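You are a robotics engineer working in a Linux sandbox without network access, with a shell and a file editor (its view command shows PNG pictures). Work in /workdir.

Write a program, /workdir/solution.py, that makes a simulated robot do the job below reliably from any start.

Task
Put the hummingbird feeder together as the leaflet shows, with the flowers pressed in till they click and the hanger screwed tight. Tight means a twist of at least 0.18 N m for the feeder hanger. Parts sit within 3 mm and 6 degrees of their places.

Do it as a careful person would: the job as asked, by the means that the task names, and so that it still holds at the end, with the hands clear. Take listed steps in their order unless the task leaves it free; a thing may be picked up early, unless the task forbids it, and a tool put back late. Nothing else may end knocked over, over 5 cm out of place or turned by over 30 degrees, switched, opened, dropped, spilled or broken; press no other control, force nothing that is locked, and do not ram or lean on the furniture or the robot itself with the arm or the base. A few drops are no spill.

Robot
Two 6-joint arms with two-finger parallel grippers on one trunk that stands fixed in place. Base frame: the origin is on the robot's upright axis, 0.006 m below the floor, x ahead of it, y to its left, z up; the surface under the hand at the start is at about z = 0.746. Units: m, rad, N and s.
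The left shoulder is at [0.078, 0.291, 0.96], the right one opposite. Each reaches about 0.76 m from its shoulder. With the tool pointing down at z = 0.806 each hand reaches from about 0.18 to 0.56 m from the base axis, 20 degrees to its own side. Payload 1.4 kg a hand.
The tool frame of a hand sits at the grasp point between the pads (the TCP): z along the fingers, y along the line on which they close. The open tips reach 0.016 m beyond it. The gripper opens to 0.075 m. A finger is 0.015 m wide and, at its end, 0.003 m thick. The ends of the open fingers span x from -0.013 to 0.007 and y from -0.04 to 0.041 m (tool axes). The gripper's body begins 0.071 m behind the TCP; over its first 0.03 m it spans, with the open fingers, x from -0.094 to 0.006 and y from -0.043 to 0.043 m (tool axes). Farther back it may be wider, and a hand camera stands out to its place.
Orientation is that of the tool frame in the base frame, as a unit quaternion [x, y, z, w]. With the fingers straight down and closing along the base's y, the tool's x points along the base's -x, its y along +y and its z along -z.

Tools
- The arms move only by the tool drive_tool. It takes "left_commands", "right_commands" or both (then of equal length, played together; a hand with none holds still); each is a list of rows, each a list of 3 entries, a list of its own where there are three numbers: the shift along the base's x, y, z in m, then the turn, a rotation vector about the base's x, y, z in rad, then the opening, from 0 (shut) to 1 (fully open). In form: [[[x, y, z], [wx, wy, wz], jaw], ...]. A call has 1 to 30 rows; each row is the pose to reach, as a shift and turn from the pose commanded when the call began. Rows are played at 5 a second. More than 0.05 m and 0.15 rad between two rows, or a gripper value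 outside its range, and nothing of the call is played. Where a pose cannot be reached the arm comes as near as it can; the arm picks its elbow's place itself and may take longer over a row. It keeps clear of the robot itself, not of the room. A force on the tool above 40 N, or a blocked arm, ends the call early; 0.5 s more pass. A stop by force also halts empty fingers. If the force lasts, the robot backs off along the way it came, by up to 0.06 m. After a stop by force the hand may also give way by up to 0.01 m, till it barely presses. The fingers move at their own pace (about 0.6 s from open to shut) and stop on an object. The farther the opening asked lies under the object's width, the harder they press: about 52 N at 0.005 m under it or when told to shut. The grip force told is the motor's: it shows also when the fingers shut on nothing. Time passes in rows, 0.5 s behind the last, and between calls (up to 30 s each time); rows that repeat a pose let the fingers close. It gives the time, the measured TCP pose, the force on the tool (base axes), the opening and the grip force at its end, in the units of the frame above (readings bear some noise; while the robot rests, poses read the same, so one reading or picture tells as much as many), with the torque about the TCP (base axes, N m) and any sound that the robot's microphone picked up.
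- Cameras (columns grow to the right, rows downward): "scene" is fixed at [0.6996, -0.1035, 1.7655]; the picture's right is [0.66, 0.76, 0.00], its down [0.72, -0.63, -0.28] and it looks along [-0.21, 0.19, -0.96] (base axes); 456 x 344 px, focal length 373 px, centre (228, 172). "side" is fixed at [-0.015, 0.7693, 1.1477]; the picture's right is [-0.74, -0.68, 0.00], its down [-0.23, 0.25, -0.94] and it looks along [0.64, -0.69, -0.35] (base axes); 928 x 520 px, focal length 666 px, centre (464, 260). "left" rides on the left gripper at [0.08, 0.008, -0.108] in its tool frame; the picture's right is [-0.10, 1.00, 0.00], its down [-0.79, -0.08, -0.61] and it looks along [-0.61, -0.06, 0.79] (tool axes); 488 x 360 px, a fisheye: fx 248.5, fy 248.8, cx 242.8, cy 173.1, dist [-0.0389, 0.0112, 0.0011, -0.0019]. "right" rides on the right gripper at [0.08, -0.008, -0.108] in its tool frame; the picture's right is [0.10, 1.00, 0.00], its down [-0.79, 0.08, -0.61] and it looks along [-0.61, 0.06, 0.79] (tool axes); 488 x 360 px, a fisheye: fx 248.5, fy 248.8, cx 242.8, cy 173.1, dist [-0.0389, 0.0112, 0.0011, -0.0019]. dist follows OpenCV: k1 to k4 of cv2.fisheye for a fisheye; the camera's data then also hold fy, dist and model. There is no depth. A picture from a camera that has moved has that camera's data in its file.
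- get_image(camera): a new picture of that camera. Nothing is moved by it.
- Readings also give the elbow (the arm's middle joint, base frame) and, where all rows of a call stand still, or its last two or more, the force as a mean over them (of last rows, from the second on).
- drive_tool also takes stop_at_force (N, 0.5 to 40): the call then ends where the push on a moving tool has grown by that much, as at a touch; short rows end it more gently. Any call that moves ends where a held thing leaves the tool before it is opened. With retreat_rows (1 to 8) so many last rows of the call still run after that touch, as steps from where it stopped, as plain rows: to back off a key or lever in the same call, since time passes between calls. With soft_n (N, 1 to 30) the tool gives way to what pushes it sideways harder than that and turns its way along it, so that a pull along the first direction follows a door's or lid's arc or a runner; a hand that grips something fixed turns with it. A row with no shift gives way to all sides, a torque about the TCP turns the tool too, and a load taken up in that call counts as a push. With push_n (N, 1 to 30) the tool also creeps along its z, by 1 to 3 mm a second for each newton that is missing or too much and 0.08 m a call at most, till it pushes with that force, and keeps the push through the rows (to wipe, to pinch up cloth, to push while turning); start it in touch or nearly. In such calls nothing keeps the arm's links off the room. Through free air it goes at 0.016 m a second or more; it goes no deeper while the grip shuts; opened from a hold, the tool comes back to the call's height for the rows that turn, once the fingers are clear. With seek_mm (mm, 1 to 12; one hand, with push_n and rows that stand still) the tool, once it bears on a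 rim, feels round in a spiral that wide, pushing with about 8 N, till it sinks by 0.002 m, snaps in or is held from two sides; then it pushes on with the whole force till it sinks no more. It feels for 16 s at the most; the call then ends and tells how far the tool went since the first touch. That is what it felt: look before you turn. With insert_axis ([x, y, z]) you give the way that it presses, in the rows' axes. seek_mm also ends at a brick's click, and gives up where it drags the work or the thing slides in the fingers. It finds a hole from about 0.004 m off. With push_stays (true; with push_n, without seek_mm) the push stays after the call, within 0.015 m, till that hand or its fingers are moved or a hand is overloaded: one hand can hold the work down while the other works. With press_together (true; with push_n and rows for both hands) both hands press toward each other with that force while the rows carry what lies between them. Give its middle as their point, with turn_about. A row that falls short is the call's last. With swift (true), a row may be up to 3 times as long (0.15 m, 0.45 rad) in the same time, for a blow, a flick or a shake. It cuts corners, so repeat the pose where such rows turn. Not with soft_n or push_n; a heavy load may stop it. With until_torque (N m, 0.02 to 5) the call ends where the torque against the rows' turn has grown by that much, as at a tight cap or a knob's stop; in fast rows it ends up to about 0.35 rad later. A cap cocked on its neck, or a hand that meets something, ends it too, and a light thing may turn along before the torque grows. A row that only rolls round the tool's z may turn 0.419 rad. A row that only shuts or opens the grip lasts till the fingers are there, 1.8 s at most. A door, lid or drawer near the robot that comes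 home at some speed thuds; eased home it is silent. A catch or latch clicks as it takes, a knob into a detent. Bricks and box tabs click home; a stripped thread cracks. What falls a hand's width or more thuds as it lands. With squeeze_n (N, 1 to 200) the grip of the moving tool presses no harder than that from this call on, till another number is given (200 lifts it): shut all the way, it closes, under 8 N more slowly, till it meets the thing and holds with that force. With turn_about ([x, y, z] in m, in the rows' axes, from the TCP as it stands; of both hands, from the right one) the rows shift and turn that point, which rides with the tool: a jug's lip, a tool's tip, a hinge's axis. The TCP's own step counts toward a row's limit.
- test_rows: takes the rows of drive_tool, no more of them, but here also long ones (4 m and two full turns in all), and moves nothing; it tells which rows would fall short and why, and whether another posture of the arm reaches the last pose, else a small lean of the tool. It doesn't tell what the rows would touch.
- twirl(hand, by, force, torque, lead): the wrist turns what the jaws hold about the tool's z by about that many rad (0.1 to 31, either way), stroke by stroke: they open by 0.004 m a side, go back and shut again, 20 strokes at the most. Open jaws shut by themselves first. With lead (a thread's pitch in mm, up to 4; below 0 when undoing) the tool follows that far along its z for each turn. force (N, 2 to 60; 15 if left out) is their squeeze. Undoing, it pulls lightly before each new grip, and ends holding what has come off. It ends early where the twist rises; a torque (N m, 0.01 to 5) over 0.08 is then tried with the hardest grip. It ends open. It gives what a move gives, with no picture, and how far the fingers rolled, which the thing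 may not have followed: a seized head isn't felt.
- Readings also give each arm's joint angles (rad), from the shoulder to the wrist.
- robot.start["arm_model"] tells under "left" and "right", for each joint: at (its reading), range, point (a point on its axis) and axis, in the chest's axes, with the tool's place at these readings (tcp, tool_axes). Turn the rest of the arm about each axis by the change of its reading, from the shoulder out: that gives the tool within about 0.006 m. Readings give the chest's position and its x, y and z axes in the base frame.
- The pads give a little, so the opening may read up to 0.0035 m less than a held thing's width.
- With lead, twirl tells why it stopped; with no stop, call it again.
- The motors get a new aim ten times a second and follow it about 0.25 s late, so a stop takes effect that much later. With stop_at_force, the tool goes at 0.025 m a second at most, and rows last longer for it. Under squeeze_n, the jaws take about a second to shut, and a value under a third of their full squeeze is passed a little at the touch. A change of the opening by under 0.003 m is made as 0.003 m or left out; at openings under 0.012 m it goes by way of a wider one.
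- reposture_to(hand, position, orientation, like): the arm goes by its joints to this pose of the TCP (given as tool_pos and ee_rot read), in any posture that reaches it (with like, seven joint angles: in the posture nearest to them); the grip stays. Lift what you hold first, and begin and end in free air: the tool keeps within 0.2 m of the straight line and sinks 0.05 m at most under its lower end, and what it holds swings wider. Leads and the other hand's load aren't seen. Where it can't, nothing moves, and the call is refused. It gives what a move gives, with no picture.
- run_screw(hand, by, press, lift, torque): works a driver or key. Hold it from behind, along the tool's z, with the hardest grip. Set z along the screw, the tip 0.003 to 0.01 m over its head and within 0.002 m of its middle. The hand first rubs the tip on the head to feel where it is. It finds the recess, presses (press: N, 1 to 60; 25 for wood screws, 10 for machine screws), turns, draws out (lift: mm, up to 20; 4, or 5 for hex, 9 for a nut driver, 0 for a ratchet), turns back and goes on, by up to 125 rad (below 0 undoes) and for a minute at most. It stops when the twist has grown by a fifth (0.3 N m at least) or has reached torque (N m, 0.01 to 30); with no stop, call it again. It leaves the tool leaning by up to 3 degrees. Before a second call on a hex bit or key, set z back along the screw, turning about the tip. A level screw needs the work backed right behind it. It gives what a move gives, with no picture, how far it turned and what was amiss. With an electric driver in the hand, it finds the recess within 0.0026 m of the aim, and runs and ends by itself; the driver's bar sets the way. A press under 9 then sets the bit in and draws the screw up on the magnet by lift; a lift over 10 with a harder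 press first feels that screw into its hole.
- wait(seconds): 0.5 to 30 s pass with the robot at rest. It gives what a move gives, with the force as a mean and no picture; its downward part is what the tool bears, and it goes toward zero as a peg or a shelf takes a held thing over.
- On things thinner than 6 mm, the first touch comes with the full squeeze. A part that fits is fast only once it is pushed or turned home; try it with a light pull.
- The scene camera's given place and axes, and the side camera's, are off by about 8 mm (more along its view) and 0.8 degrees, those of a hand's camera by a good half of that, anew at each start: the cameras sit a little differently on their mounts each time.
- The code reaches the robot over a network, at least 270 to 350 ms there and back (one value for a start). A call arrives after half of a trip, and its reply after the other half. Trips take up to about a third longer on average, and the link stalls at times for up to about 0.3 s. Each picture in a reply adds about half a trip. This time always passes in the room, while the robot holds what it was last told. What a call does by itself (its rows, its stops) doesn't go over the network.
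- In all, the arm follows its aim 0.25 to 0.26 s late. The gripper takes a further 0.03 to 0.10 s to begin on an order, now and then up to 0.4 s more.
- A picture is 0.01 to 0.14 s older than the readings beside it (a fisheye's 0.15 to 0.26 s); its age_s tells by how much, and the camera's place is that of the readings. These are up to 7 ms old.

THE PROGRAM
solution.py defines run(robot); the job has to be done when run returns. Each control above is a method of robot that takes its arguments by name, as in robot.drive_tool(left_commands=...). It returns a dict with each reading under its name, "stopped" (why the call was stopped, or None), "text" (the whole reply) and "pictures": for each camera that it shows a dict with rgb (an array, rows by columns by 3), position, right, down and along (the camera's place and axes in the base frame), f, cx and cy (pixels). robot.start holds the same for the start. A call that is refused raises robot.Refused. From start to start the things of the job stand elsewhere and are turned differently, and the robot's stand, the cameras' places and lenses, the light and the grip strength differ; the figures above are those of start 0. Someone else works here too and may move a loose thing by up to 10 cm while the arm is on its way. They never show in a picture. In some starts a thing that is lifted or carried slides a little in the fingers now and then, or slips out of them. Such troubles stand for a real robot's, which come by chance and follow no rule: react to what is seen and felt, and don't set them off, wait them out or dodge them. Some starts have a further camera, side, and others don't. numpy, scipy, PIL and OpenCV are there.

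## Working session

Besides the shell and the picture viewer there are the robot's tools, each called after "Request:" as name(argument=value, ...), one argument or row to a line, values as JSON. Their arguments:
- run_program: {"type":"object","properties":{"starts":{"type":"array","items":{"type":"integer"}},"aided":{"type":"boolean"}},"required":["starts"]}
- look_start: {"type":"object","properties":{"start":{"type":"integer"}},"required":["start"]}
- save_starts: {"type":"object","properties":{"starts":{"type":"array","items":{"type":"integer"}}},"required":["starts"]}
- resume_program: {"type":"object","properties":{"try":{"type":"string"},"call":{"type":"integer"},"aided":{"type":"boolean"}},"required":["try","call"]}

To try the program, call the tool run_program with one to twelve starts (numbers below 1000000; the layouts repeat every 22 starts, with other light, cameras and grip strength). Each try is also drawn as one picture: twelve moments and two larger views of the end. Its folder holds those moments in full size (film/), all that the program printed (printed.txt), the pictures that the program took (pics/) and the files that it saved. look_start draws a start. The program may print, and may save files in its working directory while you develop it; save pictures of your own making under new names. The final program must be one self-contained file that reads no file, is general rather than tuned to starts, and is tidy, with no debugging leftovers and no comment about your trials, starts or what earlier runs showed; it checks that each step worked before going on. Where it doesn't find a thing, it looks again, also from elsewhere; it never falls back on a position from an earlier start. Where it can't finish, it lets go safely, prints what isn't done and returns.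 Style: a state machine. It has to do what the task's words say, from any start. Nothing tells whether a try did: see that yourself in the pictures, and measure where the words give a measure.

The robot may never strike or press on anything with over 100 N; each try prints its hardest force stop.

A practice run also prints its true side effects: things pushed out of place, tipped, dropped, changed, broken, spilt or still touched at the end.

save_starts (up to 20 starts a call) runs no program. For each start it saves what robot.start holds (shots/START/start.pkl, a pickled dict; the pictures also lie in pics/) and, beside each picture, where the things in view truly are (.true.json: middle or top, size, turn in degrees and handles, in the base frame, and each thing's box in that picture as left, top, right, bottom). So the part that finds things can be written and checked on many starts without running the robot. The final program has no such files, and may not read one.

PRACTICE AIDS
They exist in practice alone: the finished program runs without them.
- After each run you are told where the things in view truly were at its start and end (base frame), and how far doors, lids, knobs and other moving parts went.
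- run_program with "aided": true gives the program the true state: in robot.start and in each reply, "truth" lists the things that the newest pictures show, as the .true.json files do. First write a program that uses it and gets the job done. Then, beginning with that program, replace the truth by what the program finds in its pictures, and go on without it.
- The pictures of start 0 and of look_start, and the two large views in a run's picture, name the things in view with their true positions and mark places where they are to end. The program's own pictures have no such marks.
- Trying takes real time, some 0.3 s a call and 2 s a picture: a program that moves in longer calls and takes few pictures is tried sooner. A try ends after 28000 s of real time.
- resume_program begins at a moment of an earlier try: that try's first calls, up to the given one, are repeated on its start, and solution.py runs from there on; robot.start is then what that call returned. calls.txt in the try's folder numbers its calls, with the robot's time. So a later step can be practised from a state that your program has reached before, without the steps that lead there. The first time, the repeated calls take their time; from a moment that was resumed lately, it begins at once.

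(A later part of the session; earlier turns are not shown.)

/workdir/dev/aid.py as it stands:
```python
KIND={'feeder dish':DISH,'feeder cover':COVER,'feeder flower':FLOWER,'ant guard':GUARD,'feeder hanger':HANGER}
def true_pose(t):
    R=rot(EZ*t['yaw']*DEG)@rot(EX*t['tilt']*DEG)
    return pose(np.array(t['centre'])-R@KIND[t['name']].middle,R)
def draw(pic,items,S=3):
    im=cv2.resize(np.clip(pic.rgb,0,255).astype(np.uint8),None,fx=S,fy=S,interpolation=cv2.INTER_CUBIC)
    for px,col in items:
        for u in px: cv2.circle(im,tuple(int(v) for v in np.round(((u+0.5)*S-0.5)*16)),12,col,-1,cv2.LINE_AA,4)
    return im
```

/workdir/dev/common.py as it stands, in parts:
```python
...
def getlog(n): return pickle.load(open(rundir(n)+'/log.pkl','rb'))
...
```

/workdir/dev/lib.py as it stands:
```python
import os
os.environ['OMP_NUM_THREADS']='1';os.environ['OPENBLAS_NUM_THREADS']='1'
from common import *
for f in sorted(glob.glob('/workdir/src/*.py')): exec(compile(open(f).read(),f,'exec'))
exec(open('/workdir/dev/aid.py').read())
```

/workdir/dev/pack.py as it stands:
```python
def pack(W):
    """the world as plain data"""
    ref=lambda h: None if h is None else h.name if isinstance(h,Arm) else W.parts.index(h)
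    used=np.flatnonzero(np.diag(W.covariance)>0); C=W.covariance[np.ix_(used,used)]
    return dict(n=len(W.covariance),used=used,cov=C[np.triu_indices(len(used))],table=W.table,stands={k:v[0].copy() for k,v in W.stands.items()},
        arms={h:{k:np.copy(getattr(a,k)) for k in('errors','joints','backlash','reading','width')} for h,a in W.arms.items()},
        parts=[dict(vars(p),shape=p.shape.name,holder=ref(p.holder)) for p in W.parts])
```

```bash
cd /workdir && sed -n 1,300p src/i_job.py
```

```text
# ---------------------------------------------------------------------------
# The state machine
# ---------------------------------------------------------------------------
class State(Enum):
    SURVEY = "survey"            # find the large things and calibrate the arms on them
    SEARCH = "search"            # inspect unexplained colour; sweep the table for what is missing
    CHOOSE = "choose"            # take the leaflet's next step
    APPROACH = "approach"        # plan a grasp and look at the part from just above it
    RAKE = "rake"                # draw a part nearer that is too far away to grasp
    GRASP = "grasp"
    CARRY = "carry"              # to the feeder, or to a free spot for a better grasp
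    SET_DOWN = "set_down"
    INSERT = "insert"            # over the rod, into a port or onto the stud
    VERIFY = "verify"            # see that the part sits in its place
    PRESS = "press"              # a flower, till it clicks
    SCREW = "screw"              # the hanger, by one stroke
    CHECK = "check"              # look the finished feeder over
    RECOVER = "recover"
    GIVE_UP = "give_up"
    DONE = "done"


# Heights (mm) over its seat: where a part's foot meets a rim on its way down, and where that way ends.
DESCENTS = {COVER: (58, 46, -1), FLOWER: (10.7, 4), GUARD: (27, 15, -1), HANGER: (11, 4)}
# Places that together cover the table: arm, bearing (degrees, outward) and distance.
SWEEP = [(hand, *place) for hand in HANDS for place in
         ((-35, 0.3), (-35, 0.55), (-10, 0.62), (-5, 0.42), (15, 0.6), (10, 0.22), (35, 0.45), (70, 0.32))]
PROUD = 3.5 * MM                 # a flower or the hanger stands so high over its seat before it is driven home
TIGHT = 0.25                     # N m, with a margin over the 0.18 that is asked
MAX_SETBACKS, MAX_STEPS = 25, 500


class Job(Rig):
    """Each state is a method that does one step, checks it and returns the next state."""

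    def __init__(self, robot):
        super().__init__(robot)
        self.arms = list(self.world.arms.values())
        self.arm, self.part = self.arms[0], None         # the arm at work, and the part that it works on
        self.pick = self.goal = None                     # the holds in which that is taken and let go
        self.planned, self.proper = None, True           # the pose that the pick is for; False: a mere pinch
        self.dish_place = None                           # where the dish is being moved to
        self.clues, self.inspected, self.swept = [], [], 0
        self.screwed, self.twists = 0.0, [0.0]           # how far the hanger has turned, and against what
        self.setbacks = 0

    def run(self):
        state = State.SURVEY
        for _ in range(MAX_STEPS):
            if state is State.DONE:
                return
            try:
                state = getattr(self, state.value)()
            except Exception as setback:         # an unforeseen fault is met like any other setback
                print(f"{state.value}: {setback}")
                self.setbacks += 1
                state = State.RECOVER if self.setbacks < MAX_SETBACKS else State.GIVE_UP
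        self.give_up()

    @property
    def dish(self):
        return self.world.one(DISH)

    @property
    def holding(self):
        return self.part in self.world.parts and self.part.holder is self.arm

    def jostled(self, shift, turn):
        """Allows for the feeder having slid (mm) and turned (degrees) under a touch."""
        self.world.loosen(self.dish, spread_of([shift, shift, 0], [0, 0, turn]))
        for cover in (part for part in self.world.all(COVER) if part.holder is self.dish):
            self.world.loosen(cover, spread_of([0.2, 0.2, 0], [0, 0, turn]))

    # -- finding the parts ---------------------------------------------------
    def survey(self):
        world = self.world
        for camera in ("scene", *HANDS):
            if not world.all(RACK):
                self.scout(camera)
        for arm in sorted(self.arms, key=lambda arm: -arm.side * arm.tool[1, 3]):
            self.park(arm)
        self.clues = self.scout("scene").clues()
        for arm in self.arms:
            marks = [world.middle(part) for part in world.parts if part.shape in (DISH, COVER, RACK)]
            marks = sorted(marks, key=arm.kinematics.distance) or [np.array([0.45, 0.15 * arm.side, world.table])]
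            for opening in (45 * MM, FULL_OPENING):
                self.open(arm, opening)
                world.see_fingers(self.picture(arm.name))
            for mark, distance, swing in zip((marks[:2] * 3), (0.32, 0.26, 0.22), (0, -0.3, 0.4)):
                scout = self.view(mark, [arm], distance, swing * arm.side)
                if scout:
                    world.see_fingers(scout.picture)
        return State.SEARCH

    def fresh(self, clues, inspected):
        """The clues that have not been inspected and that no known part accounts for."""
        small = [part for part in self.world.parts if part.shape.extent < 0.05]
        return [clue for clue in clues if all(norm((clue - place)[:2]) > 0.02 for place in inspected)
                and all(norm((clue - self.world.middle(part))[:2]) > part.shape.extent + 6 * MM for part in small)]

    def inspect(self, clue):
        """Looks at a clue, and from other sides too while it stays unexplained."""
        self.inspected.append(clue)
        for swing in (0, 0.9, -0.9):
            scout = self.view(clue, self.arms, 0.19, swing)
            if not scout or all(norm((other - clue)[:2]) > 0.05 for other in self.fresh(scout.clues(), [])):
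                break

    def search(self):
        world = self.world
        self.clues = sorted(self.fresh(self.clues, self.inspected), key=lambda clue: norm(clue - self.arm.tool[:3, 3]))
        if self.clues and world.missing():
            self.inspect(self.clues[0])
            return State.SEARCH
        stuck = any(all(part.done for part in world.all(shape)) for shape in [RACK, DISH] + world.unfinished()[:1])
        if self.swept < len(SWEEP) * (2 if stuck else bool(world.missing() and self.part is None)):
            if self.swept % 8 == 0:
                for arm in self.arms:
                    self.park(arm)
                self.clues, self.inspected = self.scout("scene").clues(), []
            hand, bearing, distance = SWEEP[self.swept % len(SWEEP)]
            arm, self.swept = world.arms[hand], self.swept + 1
            place = arm.kinematics.base + distance * rot(EZ * bearing * DEG * arm.side)[:, 0]
            scout = self.view(np.r_[place[:2], world.table], [arm], 0.28)
            self.clues += scout.clues() if scout else []
            world.fallen.update(shape for shape in world.missing() if shape in SEATS)
            return State.SEARCH
        if stuck:
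            return State.GIVE_UP
        self.swept = 0
        return State.CHOOSE

    # -- choosing what to do -------------------------------------------------
    def choose(self):
        world = self.world
        if not world.unfinished():
            return State.CHECK
        self.clues = self.fresh(self.scout("scene").clues(), self.inspected)
        parts = [part for part in world.all(world.unfinished()[0]) if not part.done]
        if self.clues or not parts:
            return State.SEARCH
        self.part = min(parts, key=lambda part: (
            part.holder is None, len(part.failures) // 3, world.rests(part),
            world.reach(world.middle(part)) + 0.1 * tilt_of(world.pose(part))))
        if self.part.holder is not None:
            return State.VERIFY
        unladen = world.rests(self.part) and not any(hanger.holder for hanger in world.all(HANGER))
        self.dish_place = self.better_dish_place() if unladen and len(self.dish.failures) < 4 else None
        if self.dish_place is not None:
            self.part = self.dish
        return State.APPROACH

    def better_dish_place(self):
        """A free place where the feeder is much easier to work on, or None."""
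        world, relief = self.world, Relief(self.world, 1.5 * MM, self.dish)
        places = np.vstack([world.middle(self.dish)[:2], world.table_places()])
        room, reach = relief.room(places), world.reach(places)
        cost = over(reach, 0.39, 0.03) + over(0.31, reach, 0.03) + over(0.15, room, 0.035)
        cost += sum(over(0.27, (at[:2] - places) @ way[:2], 0.03) for at, way in world.walls())
        cost += over(norm(places - places[0], axis=1), 0.1, 0.3)
        cost[1:][room[1:] < 0.11] = np.inf
        for part in (part for part in world.parts if part.shape in SEATS and not part.done):
            ways = [over(arm.kinematics.distance(places), 0.42, 0.12) for arm in self.arms
                    if arm.kinematics.distance(world.middle(part)) < 0.62]
            cost += np.min([np.full(len(places), 2.0)] + ways, 0)
            near = norm(places - world.middle(part)[:2], axis=1) < DISH.radius + part.shape.extent + 0.06
            cost += 4 * max(len(part.failures) - 1, 0) * near
        return places[cost.argmin()] if cost.min() < cost[0] - (3 if COVER in world.unfinished() else 6) else None

    def planner(self):
        """A planner for the part that knows the holds in which it can reach its goal."""
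        world, shape = self.world, self.part.shape
        planner = Planner(world, self.part)
        if shape is DISH:
            planner.add_goals(planner.holds(DISH.resting(self.dish_place, world.table, 0)))
            return planner
        for holder, point in world.seats(shape):
            at = pose(apply(world.pose(holder), point) + EZ * PROUD)
            if shape is HANGER:          # upright, with room for a half turn clockwise
                for arm in self.arms:
                    yaws = arm.kinematics.bearing(at[:3, 3]) + np.array([90, 45, 0, -45, -90]) * DEG
                    holds = [hold for hold in planner.holds(at, yaws, [0.0]) if hold.arm is arm]
                    planner.add_goals([holds[0].dearer(holds[2].cost)] if len(holds) == len(yaws) else [])
            else:                        # tipped forward, so that the camera sees under the part
                holds = planner.holds(at, pitches=np.arange(0, 46, 5) * DEG)
                solids, gap = world.solids([self.part]), apply(at, circle(7, DESCENTS[shape][0] + 3, 8))
                for hold in holds:
                    blind = hidden_by(solids, (hold.tool @ hold.arm.mount)[:3, 3], gap).any()
                    planner.add_goals([hold.dearer(((hold.pitch - 20 * DEG) / (18 * DEG))**2 + 3 * blind)])
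        return planner

    # -- moving a part -------------------------------------------------------
    def approach(self):
        world, part, planner = self.world, self.part, self.planner()
        self.pick, self.proper = planner.best_pick(), True
        if part is not self.dish and (self.pick is None or self.pick.cost > 5):
            for rough in filter(None, (planner.best_haul(), planner.best_rake())):
                if self.pick is None or rough.cost < self.pick.cost - 1:
                    self.pick, self.proper = rough, False
        if self.pick is None:
            raise Setback(f"no way to take up the {part.shape.name}")
        self.arm, self.planned = self.pick.arm, world.pose(part)
        self.servos[self.arm].opening = min(self.pick.opening + 14 * MM, FULL_OPENING)
        self.travel(self.arm, moved(self.pick.tool, EZ * HOVER))
        scout = self.scout(self.arm.name)
        if part in world.parts and scout.hides(part):
            raise Setback(f"the {part.shape.name} cannot be seen from here")
        if part not in world.parts or not scout.support(part):
            self.lose(part)
            raise Setback(f"the {part.shape.name} is not where it was")
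        change = step_to(self.planned, world.pose(part))
        if (norm(change[:3]) > 6 * MM or angle_between(self.planned[:3, 2], world.pose(part)[:3, 2]) > 10 * DEG
                or not self.clear(self.grasp_pose(), self.pick.opening)):
            return State.APPROACH
        return State.RAKE if self.pick.grip is RAKE_GRIP else State.GRASP

    def clear(self, tool, opening):
        return Relief(self.world, 0, self.part).clearance(tool[None], gripper_at(opening).points)[0] > 0

    def lose(self, part):
        """Forgets a part's place, and has the search begin there."""
        self.clues, self.inspected = [np.r_[self.world.middle(part)[:2], self.world.table + 0.015]], []
        if part.shape is not DISH:
            self.world.remove(part)
            self.world.fallen.add(part.shape)

    def grasp_pose(self, back=0.0):
        """The planned grasp, carried over to where the part is now seen, and drawn up in the fingers' plane."""
        now, lever = self.world.pose(self.part), EZ * self.pick.grip.height
        turn = turn_onto(self.planned[:3, 2], now[:3, 2])[2] if abs(now[2, 2]) < 0.7 and self.proper else 0.0
        tool = self.pick._replace(point=self.pick.point + apply(now, lever) - apply(self.planned, lever),
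                                  yaw=self.pick.yaw + turn).tool
        return moved(tool, back * unit(EZ - tool[2, 1] * tool[:3, 1]))

    def rake(self):
        world, part, arm = self.world, self.part, self.arm
        self.servos[arm].opening = 0.0
        for height in (18 * MM, 9 * MM):
            self.settle(arm, moved(self.grasp_pose(), EZ * height), 2 * MM, 3)
            self.look(arm, part)
        tool, reach = self.grasp_pose(), world.reach(world.middle(part))
        way = -0.05 * rot(EZ * self.pick.yaw)[:, 0]
        self.glide(arm, tool, 0.003, free=False)
        self.bear_down(arm, 1.2)
        self.glide(arm, moved(tool, way), 0.005, push=1.2, free=False)
        self.bear_down(arm, 0)
        self.rise(arm, HOVER)
        world.put_down(part, moved(world.pose(part), way), 8)
        if not self.scout(arm.name).support(part) or world.reach(world.middle(part)) > reach - 0.01:
            raise Setback(f"the {part.shape.name} has not slid along with the fingertips")
        return State.CHOOSE

    def grasp(self):
        world, part, arm = self.world, self.part, self.arm
        self.servos[arm].opening = self.pick.opening
        stops = ((40, 3), (24, 1.5), (12, 1.5), (0, 1.5)) if self.pick.roll else ((16, 2.5), (0, 1.2))
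        for back, tolerance in np.multiply(stops, MM):
            for _ in range(3):
                self.settle(arm, self.grasp_pose(back), tolerance, 4)
                seen = self.look(arm, part)[part].support > 0.4
                miss = step_to(arm.tool, self.grasp_pose(back))[:3]
                if not seen or norm(miss) < 2 * tolerance:
                    break
            if not seen or norm(miss) > 3 * tolerance:
                raise Setback(f"the {part.shape.name} is not between the fingers")
        self.shut(arm)
        if not self.grips(part.shape):
            raise Setback(f"the fingers missed the {part.shape.name}")
        self.take(part)
        self.rise(arm, 0.03)
        self.look(arm, part)
        self.goal = None
        return State.CARRY if self.proper else State.SET_DOWN

    def grips(self, shape):
        """Whether the fingers' opening fits this shape."""
        return 0.35 * GRIPS[shape].width < self.arm.width < GRIPS[shape].width + (3 if self.proper else 8) * MM

    def take(self, part):
        """The shut fingers have centred the part between them."""
        self.world.attach(part, self.arm)
        self.world.loosen(part, spread_of([0.8, 1.5, 0.8], [1.5, 1.5, 1.5], self.arm.tool[:3, :3]))
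        if part.shape is FLOWER:
            part.spin_known = False
            self.world.loosen(part, spread_of([0] * 3, [2, 2, 10], self.world.pose(part)[:3, :3]))

    def carry(self):
        local = self.part.local
        slid = wrap(np.arctan2(-local[0, 2], -local[2, 2]) - self.pick.pitch + self.pick.tilt)
        held = self.pick._replace(pitch=self.pick.pitch + slid * (abs(slid) > 6 * DEG))
        self.goal, final = self.planner().best_release(held)
        if self.goal is None:
            raise Setback(f"no place for the {self.part.shape.name} as it is held")
        return State.INSERT if final and self.part is not self.dish else State.SET_DOWN

    def plumb(self, hold):
        """The pose of the part in the hand when it has the hold's tilt and place."""
        at = hold.tool @ self.part.local
        at = pose(axes=rot(turn_onto(at[:3, 2], -tool_axes(hold.yaw, hold.tilt)[:, 2])) @ at[:3, :3])
        return moved(at, hold.point - at[:3, 2] * hold.grip.height)
```

```bash
cd /workdir && sed -n 300,570p src/i_job.py
```

```text
        return moved(at, hold.point - at[:3, 2] * hold.grip.height)

    def watch(self):
        """Scouts from over the goal; the part in the hand may have slid on the way."""
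        world, part, arm = self.world, self.part, self.arm
        world.loosen(part, spread_of([0.7, 0.3, 0.7], [1, 3, 1], arm.tool[:3, :3]))
        scout = self.scout(arm.name)
        if not scout.support(part):
            scout.fits.update(self.look(arm, part))
        if not self.grips(part.shape):
            raise Setback(f"the {part.shape.name} has left the fingers")
        return scout

    def set_down(self):
        world, part, arm = self.world, self.part, self.arm
        height = self.pick.point[2] - apply(self.pick.tool, self.load_points(arm))[:, 2].min()
        hold = self.goal or Planner(world, part).best_drop(self.pick, height + 2 * MM, np.inf)
        if hold is None:
            raise Setback(f"no free place for the {part.shape.name}")

        def tool(height):
            at = self.plumb(hold) @ inv(part.local) if self.goal else hold.tool
            return moved(at, EZ * (world.table + height - apply(at, self.load_points(arm))[:, 2].min()))

        self.travel(arm, tool(0.03))
        self.watch()
        if self.headroom(arm, tool(0)) < -6 * MM:
            raise Setback("the place to set down is taken")
        for gap in (17 * MM, 6 * MM, 0):
            self.glide(arm, tool(gap), 0.004, free=False)
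            if self.held_up(arm) > 5 * MM:
                break
        world.attach(part, None)
        self.open(arm, hold.opening)
        self.rise(arm, HOVER)
        at = world.pose(part)
        foot, fall = apply(at, part.shape.points), part.shape.rest_near(at) - tilt_of(at)
        world.put_down(part, turned(at, unit(cross(EZ, at[:3, 2])) * fall, foot[foot[:, 2].argmin()]), 4)
        if not self.scout(arm.name).support(part) and part in world.parts:
            self.view(world.middle(part), self.arms)
        return State.CHOOSE

    # -- putting the feeder together -----------------------------------------
    def insert(self):
        world, part, arm, hold = self.world, self.part, self.arm, self.goal
        seat = min(world.seats(part.shape), key=lambda seat: norm(apply(world.pose(seat[0]), seat[1]) - hold.point))
        if part.shape is COVER:          # a port over a spoke, as in the leaflet
            spin = inv(world.pose(self.dish)) @ self.plumb(hold)
            hold = hold._replace(yaw=hold.yaw - wrap(np.arctan2(spin[1, 0], spin[0, 0]), 18 * DEG))
        *rims, end = DESCENTS[part.shape]
        top = rims[0] + 5

        def tool(height):
            place = apply(world.pose(seat[0]), seat[1]) + EZ * height * MM
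            return pose(place, self.plumb(hold)[:3, :3]) @ inv(part.local)

        self.travel(arm, tool(top + 20))
        scout = self.watch()
        feeder = [thing for thing in world.parts if thing is self.dish or thing.rides_on(self.dish)]
        if seat[0] not in feeder or not any(map(scout.support, feeder)):
            raise Setback("the feeder is not where it was")
        if scout.fits[part].support < 0.35 and len(part.failures) < 4:
            raise Setback(f"the {part.shape.name} has slid in the fingers")
        if norm((tool(0)[:3, 3] - hold.tool[:3, 3])[:2]) > 0.025:
            return State.CARRY
        for _ in range(4):
            for tries in (1, 2):
                self.settle(arm, tool(top), 1 * MM, tries)
                self.look(arm, part, self.dish)
            self.settle(arm, tool(top), 1 * MM, 3)
            if all(self.feel_in(arm, tool(rim)) for rim in rims):
                self.glide(arm, tool(end), free=False)
                if step_to(tool(end), arm.tool)[2] < 3.5 * MM:
                    break
            self.glide(arm, moved(arm.tool, EZ * step_to(arm.tool, tool(top + 4))[2]))
            self.jostled(3, 3)
            world.loosen(part, spread_of([0.7] * 3, [1, 3, 1], arm.tool[:3, :3]))
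        else:
            raise Setback(f"the {part.shape.name} does not go in")
        self.jostled(3, 3)
        if part.shape is HANGER:
            self.screwed, self.twists = 0.0, [0.0]
            return State.SCREW
        world.put_in(part, seat, 1.5)
        self.open(arm, hold.opening)
        self.rise(arm, 0.025 if part.shape is FLOWER else HOVER)
        return State.VERIFY

    def seated(self, part, fits):
        """Whether the part has been seen in its place on the feeder."""
        height = SEATS[part.shape] + (PORTS[0, 2] if part.shape is FLOWER else 0)
        return (part in fits and fits[part].good and tilt_of(part.local) < 5 * DEG
                and abs(part.local[2, 3] - height) < (4 if part.shape is HANGER and not part.done else 2.5) * MM)

    def verify(self):
        world, part = self.world, self.part
        fits = self.look(self.arm, self.dish)
        for swing in (0, 0.8):
            if not self.seated(part, fits):
                scout = self.view(world.middle(part), self.arms, 0.17, swing)
                fits = scout.fits if scout else fits
        if not self.seated(part, fits):
            self.lose(part)
            raise Setback(f"the {part.shape.name} is not in its place")
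        part.done = part.shape in (COVER, GUARD) or part.clicked
        return State.CHOOSE if part.done else State.PRESS if part.shape is FLOWER else State.SCREW

    def press(self):
        world, flower = self.world, self.part
        holds = Planner(world, flower).holds(moved(world.pose(flower), EZ * PROUD), pitches=np.arange(15, 46, 5) * DEG)
        if not holds:
            raise Setback("no way to press the flower")
        hold = min(holds, key=lambda hold: hold.cost + hold.pitch
                   + norm(step_to(hold.arm.tool, hold.tool) * [9, 9, 9, 1, 1, 1]))
        arm = self.arm = hold.arm

        def tool(height):            # the edge of the shut fingertips over the flower's middle
            top = apply(world.pose(flower), EZ * FLOWER.height) + EZ * height
            return pose(top, hold.tool[:3, :3]) @ pose(np.array([-6, 0, -16]) * MM)

        self.servos[arm].opening = 0.0
        self.travel(arm, tool(0.022))
        self.settle(arm, tool(8 * MM), 1.5 * MM)
        self.glide(arm, tool(-1 * MM), 0.003, free=False)
        for push in (7, 11, 15, 20, 25, 29):
            self.bear_down(arm, push)
            flower.clicked = "snap" in " ".join(self.sounds).split("pop")[-1]
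            if flower.clicked:
                break
        self.bear_down(arm, 0)
        self.sounds.clear()
        self.rise(arm, 0.03)
        self.open(arm, 60 * MM)
        self.jostled(3, 4)
        world.loosen(flower, spread_of([0.3, 0.3, 1], [1, 1, 3]))
        flower.presses += 1
        if not self.seated(flower, self.look(arm, self.dish)):
            return State.VERIFY
        if not flower.clicked and flower.presses < 2:
            raise Setback("the flower has not clicked")
        flower.done = True
        return State.CHOOSE

    def screw(self):
        world, hanger = self.world, self.part
        arm = self.arm = hanger.holder if self.holding else min(
            self.arms, key=lambda arm: arm.kinematics.distance(world.middle(self.dish)) - 0.1 * (arm is self.arm))
        bearing, seat = arm.kinematics.bearing(world.middle(self.dish)), (self.dish, EZ * SEATS[HANGER])

        def tool(angle):
            proud = max(3 * MM - self.screwed / (2 * np.pi) * MM, 0)
            point = apply(world.pose(self.dish), seat[1] + EZ * (proud + GRIPS[HANGER].height))
            return Hold(point, bearing + angle * DEG, 0.0, 0.0, GRIPS[HANGER]).tool

        def turn(start, end, push, offset=np.eye(4)):
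            angles = np.linspace(start, end, int(abs(end - start) / 7) + 2)[1:]
            path = [arm.joints_for(tool(angle) @ offset) for angle in angles]
            self.follow(arm, path + path[-1:], push, free=False)

        if not self.holding:
            self.servos[arm].opening = 44 * MM
            if norm(step_to(arm.tool, tool(90)) * [1, 1, 1, 0.05, 0.05, 0.05]) > 0.015:
                self.travel(arm, moved(tool(90), EZ * 0.08))
                self.look(arm, self.dish)
            self.settle(arm, tool(90), 1.5 * MM)
            self.shut(arm)
            if not self.grips(HANGER):
                raise Setback("the fingers missed the hanger")
        grip = inv(arm.tool) @ world.pose(hanger)
        offset = pose(-apply(grip, EZ * GRIPS[HANGER].height) * [1, 0, 0])
        world.put_in(hanger, seat, 1.5)

        # Once the thread has caught, a firm push keeps the dish from turning along.
        angle, push = 90, 9 if self.screwed < 2.5 * np.pi else 28 if self.screwed < 8.5 * np.pi else 33
        self.bear_down(arm, push)
        while angle > -90 and not hanger.done:
            step = min(60 if push < 20 else 30 if self.twists[-1] < TIGHT / 2 else 12, angle + 90)
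            turn(angle, angle - step, push, offset)
            angle, self.screwed = angle - step, self.screwed + step * DEG
            self.twists.append(arm.moment[2])
            hanger.done = sum(twist > TIGHT for twist in self.twists[-4:]) >= 2
        self.bear_down(arm, 0)
        self.open(arm, 44 * MM)
        self.jostled(4, 10)
        self.dish.spin_known = False
        if hanger.done:
            self.rise(arm, 0.09)
            return State.CHOOSE
        if self.screwed > 16 * np.pi:
            raise Setback("the hanger does not come tight")
        turn(angle, 90, 0)
        self.look(arm, self.dish)
        return State.SCREW

    def check(self):
        world = self.world
        unseen = [part for part in world.parts if part.done]
        for swing in (0, 0.9, -0.9):
            scout = self.view(world.middle(self.dish), self.arms, 0.22, swing) if unseen else None
            unseen = [part for part in unseen if not (scout and self.seated(part, scout.fits))]
        for part in unseen:
            part.done = part.clicked     # a flower that has clicked is in, unless its port is seen to be empty
        if world.unfinished():
            raise Setback(f"the {world.unfinished()[0].name} is not seen in its place")
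        for arm in self.arms:
            self.park(arm)
        silent = sum(not flower.clicked for flower in world.all(FLOWER))
        print(f"Not done: no click was heard from {silent} of the flowers" if silent else "The feeder is put together.")
        return State.DONE

    # -- when things go wrong ------------------------------------------------
    def lift_clear(self):
        headroom = self.headroom(self.arm, self.arm.tool)
        if self.held_up(self.arm) > 3 * MM:
            headroom = min(headroom, 0)
        if headroom < 0.02:
            self.rise(self.arm, min(0.03 - headroom, 0.1))

    def recover(self):
        world, part, arm = self.world, self.part, self.arm
        if part is None:
            return State.SURVEY
        part.failures.append(self.pick.tool if self.pick else arm.tool)
        self.jostled(2, 2)
        world.forget_spins(self.dish)
        self.bear_down(arm, 0)
        if self.holding and self.grips(part.shape):
            self.lift_clear()
            self.scout("scene")
            self.goal = None
            return State.SET_DOWN
        if self.holding:
            if part is self.dish:
                world.put_down(part, DISH.resting(world.middle(part), world.table, 0, rotvec(world.pose(part))[2]), 10)
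            self.lose(part)
        self.open(arm, max(arm.width, GRIPS[part.shape].width + 12 * MM))
        self.lift_clear()
        if part in world.parts:
            scout = self.view(world.middle(part), self.arms, swing=0.5 * (-1)**len(part.failures))
            if scout and part.holder is None and not scout.support(part):
                self.lose(part)
        elif self.clues:
            scout = self.view(self.clues.pop(), [arm], 0.24)
            self.clues = scout.clues() if scout else []
        return State.SEARCH

    def give_up(self):
        """Lowers what is held till it rests on something, lets go and clears the hands."""
        arm = self.arm
        try:
            if self.holding:
                self.glide(arm, moved(arm.tool, -EZ * max(self.headroom(arm, arm.tool), 0)), free=False)
                self.world.attach(self.part, None)
            self.open(arm, arm.width + 15 * MM)
            self.lift_clear()
            for arm in self.arms:
                self.park(arm)
        except Setback as setback:
            print(f"give_up: {setback}")
        print("Not done: " + ", ".join(shape.name for shape in self.world.unfinished()))
        return State.DONE


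def run(robot):
    Job(robot).run()
```

```bash
cd /workdir/dev && cat o.sh; grep -n "SETBACK" ../runs/030_start130/o.txt | head -3;  grep -n "SETBACK" ../runs/030_start46/o.txt | head -3; grep -n "SETBACK" ../runs/030_start64/o.txt | head -3; grep -n "SETBACK" ../runs/030_start108/o.txt | head -3; cat snap.py res.py
```

```text
#!/bin/sh
# o.sh RUN from to : compact log
awk -v a=${2:-0} -v b=${3:-99999} '$1>=a && $1<=b' /workdir/runs/$1/o.txt | sed -E 's/ (l|r):[0-9.\/]+//g; s/ +/ /g; s/ cpu [0-9]+//; s/0\.([0-9]+)\//.\1\//g; s/\| [acdfhlr]+ /| /; s/\[ /[/g; s/\. / /g; s/\.\]/]/g' | cut -c1-190
173:237 !! SETBACK set_down no free place for the flower
178:239 !! SETBACK set_down no free place for the flower
183:241 !! SETBACK set_down no free place for the flower
179:213 !! SETBACK set_down no free place for the flower
184:215 !! SETBACK set_down no free place for the flower
189:217 !! SETBACK set_down no free place for the flower
76:83 !! SETBACK grasp the cover is not between the fingers
92:106 !! SETBACK grasp the cover is not between the fingers
108:129 !! SETBACK grasp the cover is not between the fingers
275:309 !! SETBACK approach the hanger is not where it was
"""restore(run,n) -> (Job, Picture) in the current src, as the run's program had it when picture n came"""
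from lib import *
import sys,functools
@functools.lru_cache(1)
def snaps(run):
    f=rundir(run)+'/snaps.pkl'
    if not os.path.exists(f):
        import replay,io,contextlib
        ns=replay.program(rundir(run)+'/solution.py'); exec(open('/workdir/dev/pack.py').read(),ns); S={}; pic=ns['Rig'].picture
        def g(s,c): r=pic(s,c); S[ns['RP'].i]=ns['pack'](s.world); return r
        ns['Rig'].picture=g
        with contextlib.redirect_stdout(io.StringIO()): replay.play(run,ns)
        pickle.dump(S,open(f,'wb'))
    return pickle.load(open(f,'rb')),getlog(run)
def restore(run,n):
    S,L=snaps(run); s=S[n]; J=Job(type('R',(),dict(start=L[0][2]))); W=J.world; k=len(s['used'])
    C=np.zeros((k,k)); C[np.triu_indices(k)]=s['cov']; C=C+np.triu(C,1).T; W.covariance=np.zeros((s['n'],)*2); W.covariance[np.ix_(s['used'],s['used'])]=C
    W.table=s['table']
    for k,v in s['stands'].items(): W.stands[k][0][:]=v
    for h,a in s['arms'].items():
        for k,v in a.items(): setattr(W.arms[h],k,v.copy() if v.ndim else float(v))
        J.servos[W.arms[h]].restart()
    W.parts=[Part(None,None,None) for _ in s['parts']]
    for p,d in zip(W.parts,s['parts']):
        vars(p).update(d); p.shape={q.name:q for q in COUNTS}[d['shape']]; h=d['holder']; p.holder=None if h is None else W.arms[h] if isinstance(h,str) else W.parts[h]
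    c=L[n][1]['camera']; P=Picture(c,L[n][2]['pictures'][c]); W.aim(P); J.truth=[t for t in L[n][2].get('truth',[]) if t['name'] in KIND]
    return J,P
def overlay(fit,size=300,wide=.62):
    P=fit.picture; t=Trace(P,fit.shape,fit.pose,fit.hidden); off,st=P.edges(t.px,t.normals,t.colours,2); ok=(np.abs(off)<.8)&(st>2.5)
    c=(t.px.max(0)+t.px.min(0))/2; q=np.ptp(t.px,axis=0).max()*wide+4; k=size/2/q
    im=cv2.warpAffine(np.clip(P.rgb*1.3,0,255).astype(np.uint8),np.array([[k,0,size/2-k*c[0]],[0,k,size/2-k*c[1]]]),(size,size),flags=cv2.INTER_CUBIC)
    for u,o in zip(t.px,ok): cv2.circle(im,tuple(int(v) for v in ((u-c)*k+size/2)*16),20,(0,255,255) if o else (255,0,255),-1,cv2.LINE_AA,4)
    return im
if __name__=='__main__':
    ims=[];lab=[]
    for a in sys.argv[2:]:
        n,k=a.split(':'); J,P=restore(sys.argv[1],int(n))
        for p,f in J.world.see(P).items():
            if p.shape.name[0] in k and f.share>.15: ims.append(overlay(f)); lab.append(f'{n} {f.support:.2f}')
    sheet(ims,min(4,len(ims)),labels=lab)
def restored(robot,run,n):
    """a live Job with the world of that run's picture n"""
    D='/workdir/runs/'+run; S=pickle.load(open(D+'/snaps.pkl','rb')); L=pickle.load(open(D+'/log.pkl','rb')); s=S[n]
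    robot.start=L[0][2]; robot.log[0]=L[0]; J=Job(robot); W=J.world; k=len(s['used'])
    for h,a in W.arms.items():
        cmd=a.reading.copy()
        for name,kw,p in L[1:n]:
            if name=='drive_tool':
                robot.last=p; a.read(p)
                if h+'_commands' in kw:
                    row=kw[h+'_commands'][-1]; cmd=a.reading.copy() if p['stopped'] else moved(cmd,np.r_[row[0],row[1]]); J.servos[a].opening=row[2]*FULL_OPENING
        J.servos[a].restart(); J.servos[a].command=cmd
    C=np.zeros((k,k)); C[np.triu_indices(k)]=s['cov']; C=C+np.triu(C,1).T; W.covariance=np.zeros((s['n'],)*2); W.covariance[np.ix_(s['used'],s['used'])]=C
    W.table=s['table']
    for k,v in s['stands'].items(): W.stands[k][0][:]=v
    for h,a in s['arms'].items():
        for k,v in a.items(): setattr(W.arms[h],k,v.copy() if v.ndim else float(v))
    W.parts=[Part(None,None,None) for _ in s['parts']]
    for p,d in zip(W.parts,s['parts']):
        vars(p).update(d); p.shape={q.name:q for q in COUNTS}[d['shape']]; h=d['holder']; p.holder=None if h is None else W.arms[h] if isinstance(h,str) else W.parts[h]
        p.index=next(q for q in W.slots if q[0]==p.index[0])
        if isinstance(p.holder,Arm): J.part=p; J.arm=p.holder
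    return J
def drive_job(J,state,stop=lambda J,state:False):
    for _ in range(MAX_STEPS):
        if state is State.DONE or stop(J,state): return
        try: state=getattr(J,state.value)()
        except Setback as e:
            print(state.value,e); J.setbacks+=1; state=State.RECOVER if J.setbacks<8 else State.GIVE_UP
```

```bash
cd /workdir/dev && ./o.sh 030_start130 208 241; echo; ./o.sh 030_start46 190 215; echo; ./o.sh 030_start64 55 108; echo; ./o.sh 030_start108 300 402
```

```text
208 look r92 F90 | [727 17 748] t0 e[2 -3 1] T0
213 look r93 F88 | [728 17 748] t0 e[3 -3 1] T0
218 look r94 F87 | [728 17 748] t0 e[3 -3 1] T0
221 look r91 F87 | [728 17 748] t0 e[3 -3 1] T0
226 look r94 F85 | [728 17 748] t0 e[3 -3 1] T0
228 look r92 F82 | [728 17 748] t0 e[3 -3 1] T0
230 look r91 F82 | [728 17 748] t0 e[3 -3 1] T0
233 look r87 F77 | [728 18 748] t0 e[3 -2 1] T0
235 shut [22.0] 58.7
237 look r89 F68 | [726 19 773] t2 e[3 -2 1] T2
237 == SET_DOWN flower t 412
237 !! SETBACK set_down no free place for the flower
237 == RECOVER flower t 412
238 push 0 dev [-0.9 0.8 -2.4] F [-0 -0 -0] M -0.01
239 scout scene l78 r85 d94 a88 | miss [727 19 776] t2 e[3 -1 1] T2
239 == SET_DOWN flower t 414
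239 !! SETBACK set_down no free place for the flower
239 == RECOVER flower t 414
240 push 0 dev [-0.9 0.8 -2.4] F [-0 0 -0] M -0.02
241 scout scene l78 r87 d95 a88 | miss [727 20 776] t2 e[3 -0 1] T2
241 == SET_DOWN flower t 417
241 !! SETBACK set_down no free place for the flower
241 == RECOVER flower t 417

190 push 7 dev [0.5 0.1 0.3] F [-0 1 8] M -0.01
191 push 11 dev [0.2 0.4 -1.4] F [-0 -0 11] M -0.03 snap
192 push 0 dev [0.7 -0.3 -0.1] F [-1 0 2] M 0.03 snap
195 look d76 l76 c88 F81 f85 f85 | [297 -12 783] t1 e[-6 -1 1] T0
195 == CHOOSE flower t 375
196 scout scene l76 r82 d93 c96 a70 | miss f [297 -12 783] t1 e[-6 -1 1] T0
196 == APPROACH flower t 375
199 scout right l63 F89 | miss f [742 -75 759] t0 e[-4 -7 0] T0
199 pinch flower r [742 -75 767] y26 p56 t0 r-28 g20 c6.7
199 == GRASP flower t 388
201 look l64 F89 | [742 -75 759] t0 e[-4 -7 0] T0
204 look l66 F88 | [742 -75 759] t0 e[-4 -7 0] T0
207 look l69 F86 | [742 -75 759] t0 e[-4 -7 0] T0
209 look l71 F83 | [742 -75 759] t0 e[-4 -7 0] T0
211 shut [22.0] 51.0
213 look l64 F58 | [740 -75 785] t6 e[-3 -8 1] T11
213 == SET_DOWN flower t 409
213 !! SETBACK set_down no free place for the flower
213 == RECOVER flower t 409
214 push 0 dev [-1.2 -0.6 -3.3] F [-1 -0 -0] M 0.01
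215 scout scene l76 r82 d86 c93 a64 | miss f [740 -75 787] t6 e[-3 -8 1] T11
215 == SET_DOWN flower t 411
215 !! SETBACK set_down no free place for the flower
215 == RECOVER flower t 411

55 scout left | miss h -
55 == SEARCH t 139
57 scout left | miss h -
57 == SEARCH t 143
59 scout scene l80 r80 d89 c95 a77 | miss h -
61 adopt? flower 0.63 [292 -243 763] 0
61 scout right l76 r81 d84 c71 a79 f61 f71 | miss h -
61 == SEARCH t 150
63 adopt? flower 0.58 [267 -338 763] 0
63 scout right r72 d86 f55 f54 f56 | miss h -
63 == SEARCH t 156
65 adopt? cover 0.66 [717 -213 767] 0
65 adopt? hanger 0.82 [179 -428 760] 102
65 adopt? flower 0.70 [327 -375 763] 0
65 scout right r68 d87 c66 a88 f69 f64 f80 h82 | miss -
65 == SEARCH t 160
65 known c[719 -212 767] t0 e[6 3 5] T0; a[539 -267 760] t0 e[6 2 5] T0; f[292 -243 763] t0 e[5 1 5] T0; f[267 -338 763] t0 e[6 1 5] T0; f[327 -375 763] t0 e[7 1 5] T0; f[457 -381 763] t0 e[
65 == CHOOSE t 160
66 scout scene l81 r78 d90 c95 a83 | miss -
66 == APPROACH cover t 160
68 scout right l75 C82 | miss [718 -212 767] t0 e[5 3 5] T0
68 pick cover r [718 -212 775] y15 p45 t-0 r0 g20 c0.8
68 == GRASP cover t 169
73 look l74 C72 | [718 -212 767] t0 e[5 3 5] T0
78 look l73 C71 | [718 -212 767] t0 e[5 3 5] T0
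83 look l73 C73 | [718 -212 767] t0 e[5 3 5] T0
83 !! SETBACK grasp the cover is not between the fingers
83 == RECOVER cover t 189
84 push 0 dev [0.3 -68.2 -11.7] F [-0 -0 -0] M 0.03
88 adopt? cover 0.81 [720 -205 767] 0
88 scout right l68 C81 | miss [721 -205 767] t0 e[7 5 5] T0
88 == SEARCH cover t 198
88 known c[721 -205 767] t0 e[7 5 5] T0; a[539 -267 760] t0 e[6 2 5] T0; f[292 -243 764] t0 e[5 1 6] T0; f[267 -338 763] t0 e[6 1 5] T0; f[327 -375 763] t0 e[7 1 5] T0; f[457 -381 763] t0 e[
88 == CHOOSE cover t 198
89 scout scene l81 r57 d87 C97 | miss [720 -206 767] t0 e[6 4 5] T0
89 == APPROACH cover t 198
91 scout right l68 C83 | miss [720 -206 767] t0 e[6 4 5] T0
91 pick cover r [720 -206 776] y15 p45 t-0 r0 g20 c2.4
91 == GRASP cover t 203
96 look l70 C71 | [720 -206 767] t0 e[2 3 5] T0
101 look l71 C76 | [720 -206 767] t0 e[4 3 5] T0
106 look l72 C77 | [720 -206 767] t0 e[4 3 5] T0
106 !! SETBACK grasp the cover is not between the fingers
106 == RECOVER cover t 222
107 push 0 dev [7.0 -23.6 0.1] F [1 -0 2] M 0.0

301 push 0 dev [0.5 0.3 1.3] F [-1 -0 1] M 0.0
302 push 0 dev [0.3 0.4 1.3] F [-0 0 0] M 0.01
303 push 0 dev [0.5 0.2 1.6] F [-2 -1 2] M 0.0
305 == VERIFY ant guard t 604
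306 look l74 d77 c93 A74 f91 f83 f74 f74 | [419 -169 806] t1 e[4 1 -1] T0
306 == CHOOSE ant guard t 604
307 scout scene l80 r78 d92 | miss [419 -169 806] t1 e[4 1 -1] T0
307 == APPROACH hanger t 604
309 scout right r76 d84 c88 H5! f54 | miss [181 -446 756] t76 e[8 -18 2] T102
309 removed hanger [181 -481 747]
309 !! SETBACK approach the hanger is not where it was
309 pinch hanger r [181 -473 752] y-25 p-10 t0 r0 g20 c2.2
309 == RECOVER hanger t 611
310 push 0 dev [-0.2 -1.0 -0.2] F [0 -0 0] M 0.0
313 scout right l91 r69 d90 c96 f57 | miss h -
313 == SEARCH hanger t 630
315 scout scene l80 r77 d91 c98 a95 | miss h -
317 scout left d84 r88 | miss h -
317 == SEARCH hanger t 638
320 scout right r75 d82 c84 a80 f57 f54 f54 | miss h -
320 == SEARCH hanger t 644
323 scout left d79 c85 r67 a84 f81 f77 f74 f61 | miss h -
323 == SEARCH hanger t 654
325 scout left l78 | miss h -
325 == SEARCH hanger t 657
327 scout left l80 d82 | miss h -
327 == SEARCH hanger t 661
329 scout left | miss h -
329 == SEARCH hanger t 664
331 scout left l77 d84 | miss h -
331 == SEARCH hanger t 669
333 scout left | miss h -
333 == SEARCH hanger t 672
335 scout left | miss h -
335 == SEARCH hanger t 676
337 scout scene l80 r78 d86 c98 a96 | miss h -
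339 scout right l73 r80 d80 c87 a81 f67 f70 f71 f51 | miss h -
339 == SEARCH hanger t 683
341 scout right r72 d79 c83 a73 f55 f50 | miss h -
341 == SEARCH hanger t 687
343 scout right l76 d82 | miss h -
343 == SEARCH hanger t 694
345 scout right l79 | miss h -
345 == SEARCH hanger t 698
347 scout right r76 d82 c88 a68 f79 f72 f73 f75 | miss h -
347 == SEARCH hanger t 701
349 scout right l84 | miss h -
349 == SEARCH hanger t 705
351 scout right r75 d78 c77 a73 f65 f71 f73 f60 | miss h -
351 == SEARCH hanger t 709
353 scout right l71 r69 | miss h -
353 == SEARCH hanger t 714
355 scout right r68 | miss h -
355 == SEARCH hanger t 717
357 scout scene l80 r77 d89 c98 a97 | miss h -
359 scout left d78 r90 | miss h -
359 == SEARCH hanger t 726
362 scout right r75 d80 c82 a75 f56 f53 | miss h -
362 == SEARCH hanger t 732
365 scout left d75 c83 r68 a88 f84 f74 f81 f67 | miss h -
365 == SEARCH hanger t 741
367 scout left l77 | miss h -
367 == SEARCH hanger t 745
369 scout left l79 d83 | miss h -
369 == SEARCH hanger t 748
371 scout left | miss h -
371 == SEARCH hanger t 752
373 scout left l78 d86 | miss h -
373 == SEARCH hanger t 756
375 scout left | miss h -
375 == SEARCH hanger t 760
377 scout left | miss h -
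377 == SEARCH hanger t 763
379 scout scene l81 r78 d89 c98 a97 | miss h -
381 scout right l75 r84 d81 c88 a83 f73 f69 f70 f49 | miss h -
381 == SEARCH hanger t 770
383 scout right l78 r66 d80 c81 a82 | miss h -
383 == SEARCH hanger t 775
385 scout right l78 d87 f84 | miss h -
385 == SEARCH hanger t 782
387 scout right l79 | miss h -
387 == SEARCH hanger t 786
389 scout right r72 d81 c89 a71 f75 f75 f64 f71 | miss h -
389 == SEARCH hanger t 789
391 scout right l81 | miss h -
391 == SEARCH hanger t 793
393 scout right r70 d75 c79 a76 f68 f72 f69 f46! | miss h -
393 == SEARCH hanger t 798
395 scout right l77 r75 | miss h -
395 == SEARCH hanger t 802
397 scout right r70 | miss h -
397 == SEARCH hanger t 805
399 scout right l73 r72 d92 | miss h -
399 == SEARCH hanger t 809
399 == GIVE_UP hanger t 809
```

```bash
cd /workdir/dev && cat c.py; python3 - <<'E'
from lib import *
L=getlog('030_start64')
for n in (67,69,70,71,74,84,90,92,93):
    name,kw,p=L[n]
    print(n,name,{k:(len(v),np.round(v[-1][0],4),np.round(v[-1][1],3)) if 'comm' in k else v for k,v in kw.items()})
    print('   ',p['right_tool_pos'],p['right_joint angles'],p['right_wrist_force'],p['stopped'])
print(L[69][2]['text'])
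print(L[0][2]['arm_model']['right'])
E
```

```text
from common import *
import sys
L=getlog(sys.argv[1])
for i in range(int(sys.argv[2]),int(sys.argv[3])+1):
    n,k,r=L[i]
    if n=='drive_tool':
        h='left' if 'left_commands' in k else 'right'; rows=k[h+'_commands']
        print(i,h[0],len(rows),np.round(np.array(rows[-1][0])*1e3,1),np.array(r[h+'_tool_pos'])*1e3,np.array(r[h+'_joint angles'])[[0,1,3,4,5,6]],r[h+'_wrist_force'],r[h+'_grip_width'])
        if len(sys.argv)>4: print('    ',[l[:400] for l in r['text'].split('\n') if not l.startswith(('left_','right_','chest','t:'))][:3])
67 drive_tool {'right_commands': (22, array([ 0.5365,  0.2332, -0.0333]), array([-0.264, -0.855,  1.08 ]))}
    [0.7103, -0.2907, 0.8167] [0.012, 1.405, 0.0, 0.3, 0.766, 1.447, -0.469] [0.3, 0.3, 0.5] None
69 drive_tool {'right_commands': (12, array([-0.0017,  0.0032, -0.0355]), array([0.002, 0.003, 0.001]))}
    [0.7107, -0.2883, 0.7857] [0.016, 1.356, 0.0, 0.525, 0.579, 1.447, -0.469] [2.8, -0.6, 0.1] None
70 drive_tool {'right_commands': (2, array([0.    , 0.0008, 0.0002]), array([ 0.002, -0.001, -0.002]))}
    [0.7105, -0.2876, 0.7851] [0.017, 1.358, 0.0, 0.527, 0.579, 1.447, -0.468] [0.4, 0.0, 0.4] None
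71 drive_tool {'right_commands': (2, array([-0.    ,  0.0008,  0.0001]), array([ 0.002, -0.001, -0.002]))}
    [0.711, -0.2863, 0.7854] [0.019, 1.351, 0.0, 0.539, 0.567, 1.445, -0.464] [4.6, 0.5, 0.8] None
74 drive_tool {'right_commands': (2, array([ 0.    , -0.0006,  0.0008]), array([ 0.004, -0.002, -0.004]))}
    [0.7099, -0.2864, 0.7873] [0.019, 1.339, 0.0, 0.557, 0.562, 1.445, -0.457] [-3.9, -0.4, 0.4] None
84 drive_tool {'right_commands': (4, array([0.    , 0.0007, 0.0002]), array([-0.   , -0.002,  0.001]))}
    [0.7089, -0.2834, 0.7849] [0.023, 1.321, 0.0, 0.606, 0.524, 1.447, -0.435] [-0.3, 0.8, -0.3] None
90 drive_tool {'right_commands': (8, array([ 0.0728, -0.0282, -0.0136]), array([-0.047, -0.048,  0.642]))}
    [0.71, -0.231, 0.8147] [0.096, 1.206, 0.0, 0.754, 0.407, 1.47, -0.251] [-1.9, 0.0, -0.1] None
92 drive_tool {'right_commands': (12, array([-0.0015, -0.0038, -0.0374]), array([-0.005,  0.007, -0.009]))}
    [0.7176, -0.2344, 0.7993] [0.091, 1.227, 0.0, 0.798, 0.3, 1.466, -0.253] [-0.2, 0.3, 0.9] None
93 drive_tool {'right_commands': (2, array([-0.0002,  0.0005, -0.    ]), array([-0.   ,  0.   ,  0.001]))}
    [0.7185, -0.234, 0.7989] [0.091, 1.227, 0.0, 0.803, 0.291, 1.466, -0.253] [0.0, 0.9, 0.4] None
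t: 173.7
left_tool_pos: [0.2189, 0.4179, 0.9847]
left_ee_rot: [-0.298, 0.936, 0.069, 0.173]
left_wrist_force: [-0.4, -0.3, 0.0]
left_moment: [0.01, -0.01, 0.0]
left_grip_width: 0.075
left_grasp_force: 0.2
left_joint angles: [-0.616, -0.469, 0.0, 2.164, 1.072, 1.597, -0.003]
left_elbow: [-0.021, 0.243, 1.1951]
right_tool_pos: [0.7107, -0.2883, 0.7857]
right_ee_rot: [-0.246, 0.908, -0.018, 0.337]
right_wrist_force: [2.8, -0.6, 0.1]
right_moment: [-0.02, 0.01, -0.01]
right_grip_width: 0.051
right_grasp_force: 0.0
right_joint angles: [0.016, 1.356, 0.0, 0.525, 0.579, 1.447, -0.469]
right_elbow: [0.338, -0.2951, 1.016]
right joints allow a turn about the tool's z of: [1.047, -1.571]
chest position: [-0.0001, -0.0001, 0.96]
chest axes: [[1.0, 0.0, 0.0], [0.0, 1.0, 0.0], [0.0, 0.0, 1.0]]
{'at': [-0.08779, 0.07906, 0.0, 1.78146, 1.28055, 1.56504, -0.09512], 'range': [[-2.58309, 3.01942], [-1.53589, 2.05949], [0.0, 0.0], [0.03491, 3.05433], [-1.53589, 1.53589], [0.03491, 3.10669], [-2.05949, 2.05949]], 'point': [[0.06, -0.3, -0.0409], [0.0799, -0.3017, 0.0], [0.0799, -0.3017, 0.0], [0.1007, -0.3036, 0.2632], [0.3517, -0.3256, 0.2507], [0.391, -0.3291, 0.1767], [0.3517, -0.3255, 0.1414]], 'axis': [[0.0, 0.0, 1.0], [0.0876, 0.9962, 0.0], [0.0, 0.0, 0.0], [0.0876, 0.9962, 0.0], [0.0876, 0.9962, 0.0], [-0.9962, 0.0876, -0.0005], [0.0011, 0.0058, -1.0]], 'slides': [False, False, False, False, False, False, False], 'tcp': [0.3079, -0.325, 0.0103], 'tool_axes': [[-1.0, -0.0073, -0.0011], [-0.0073, 1.0, 0.0058], [0.0011, 0.0058, -1.0]]}
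```

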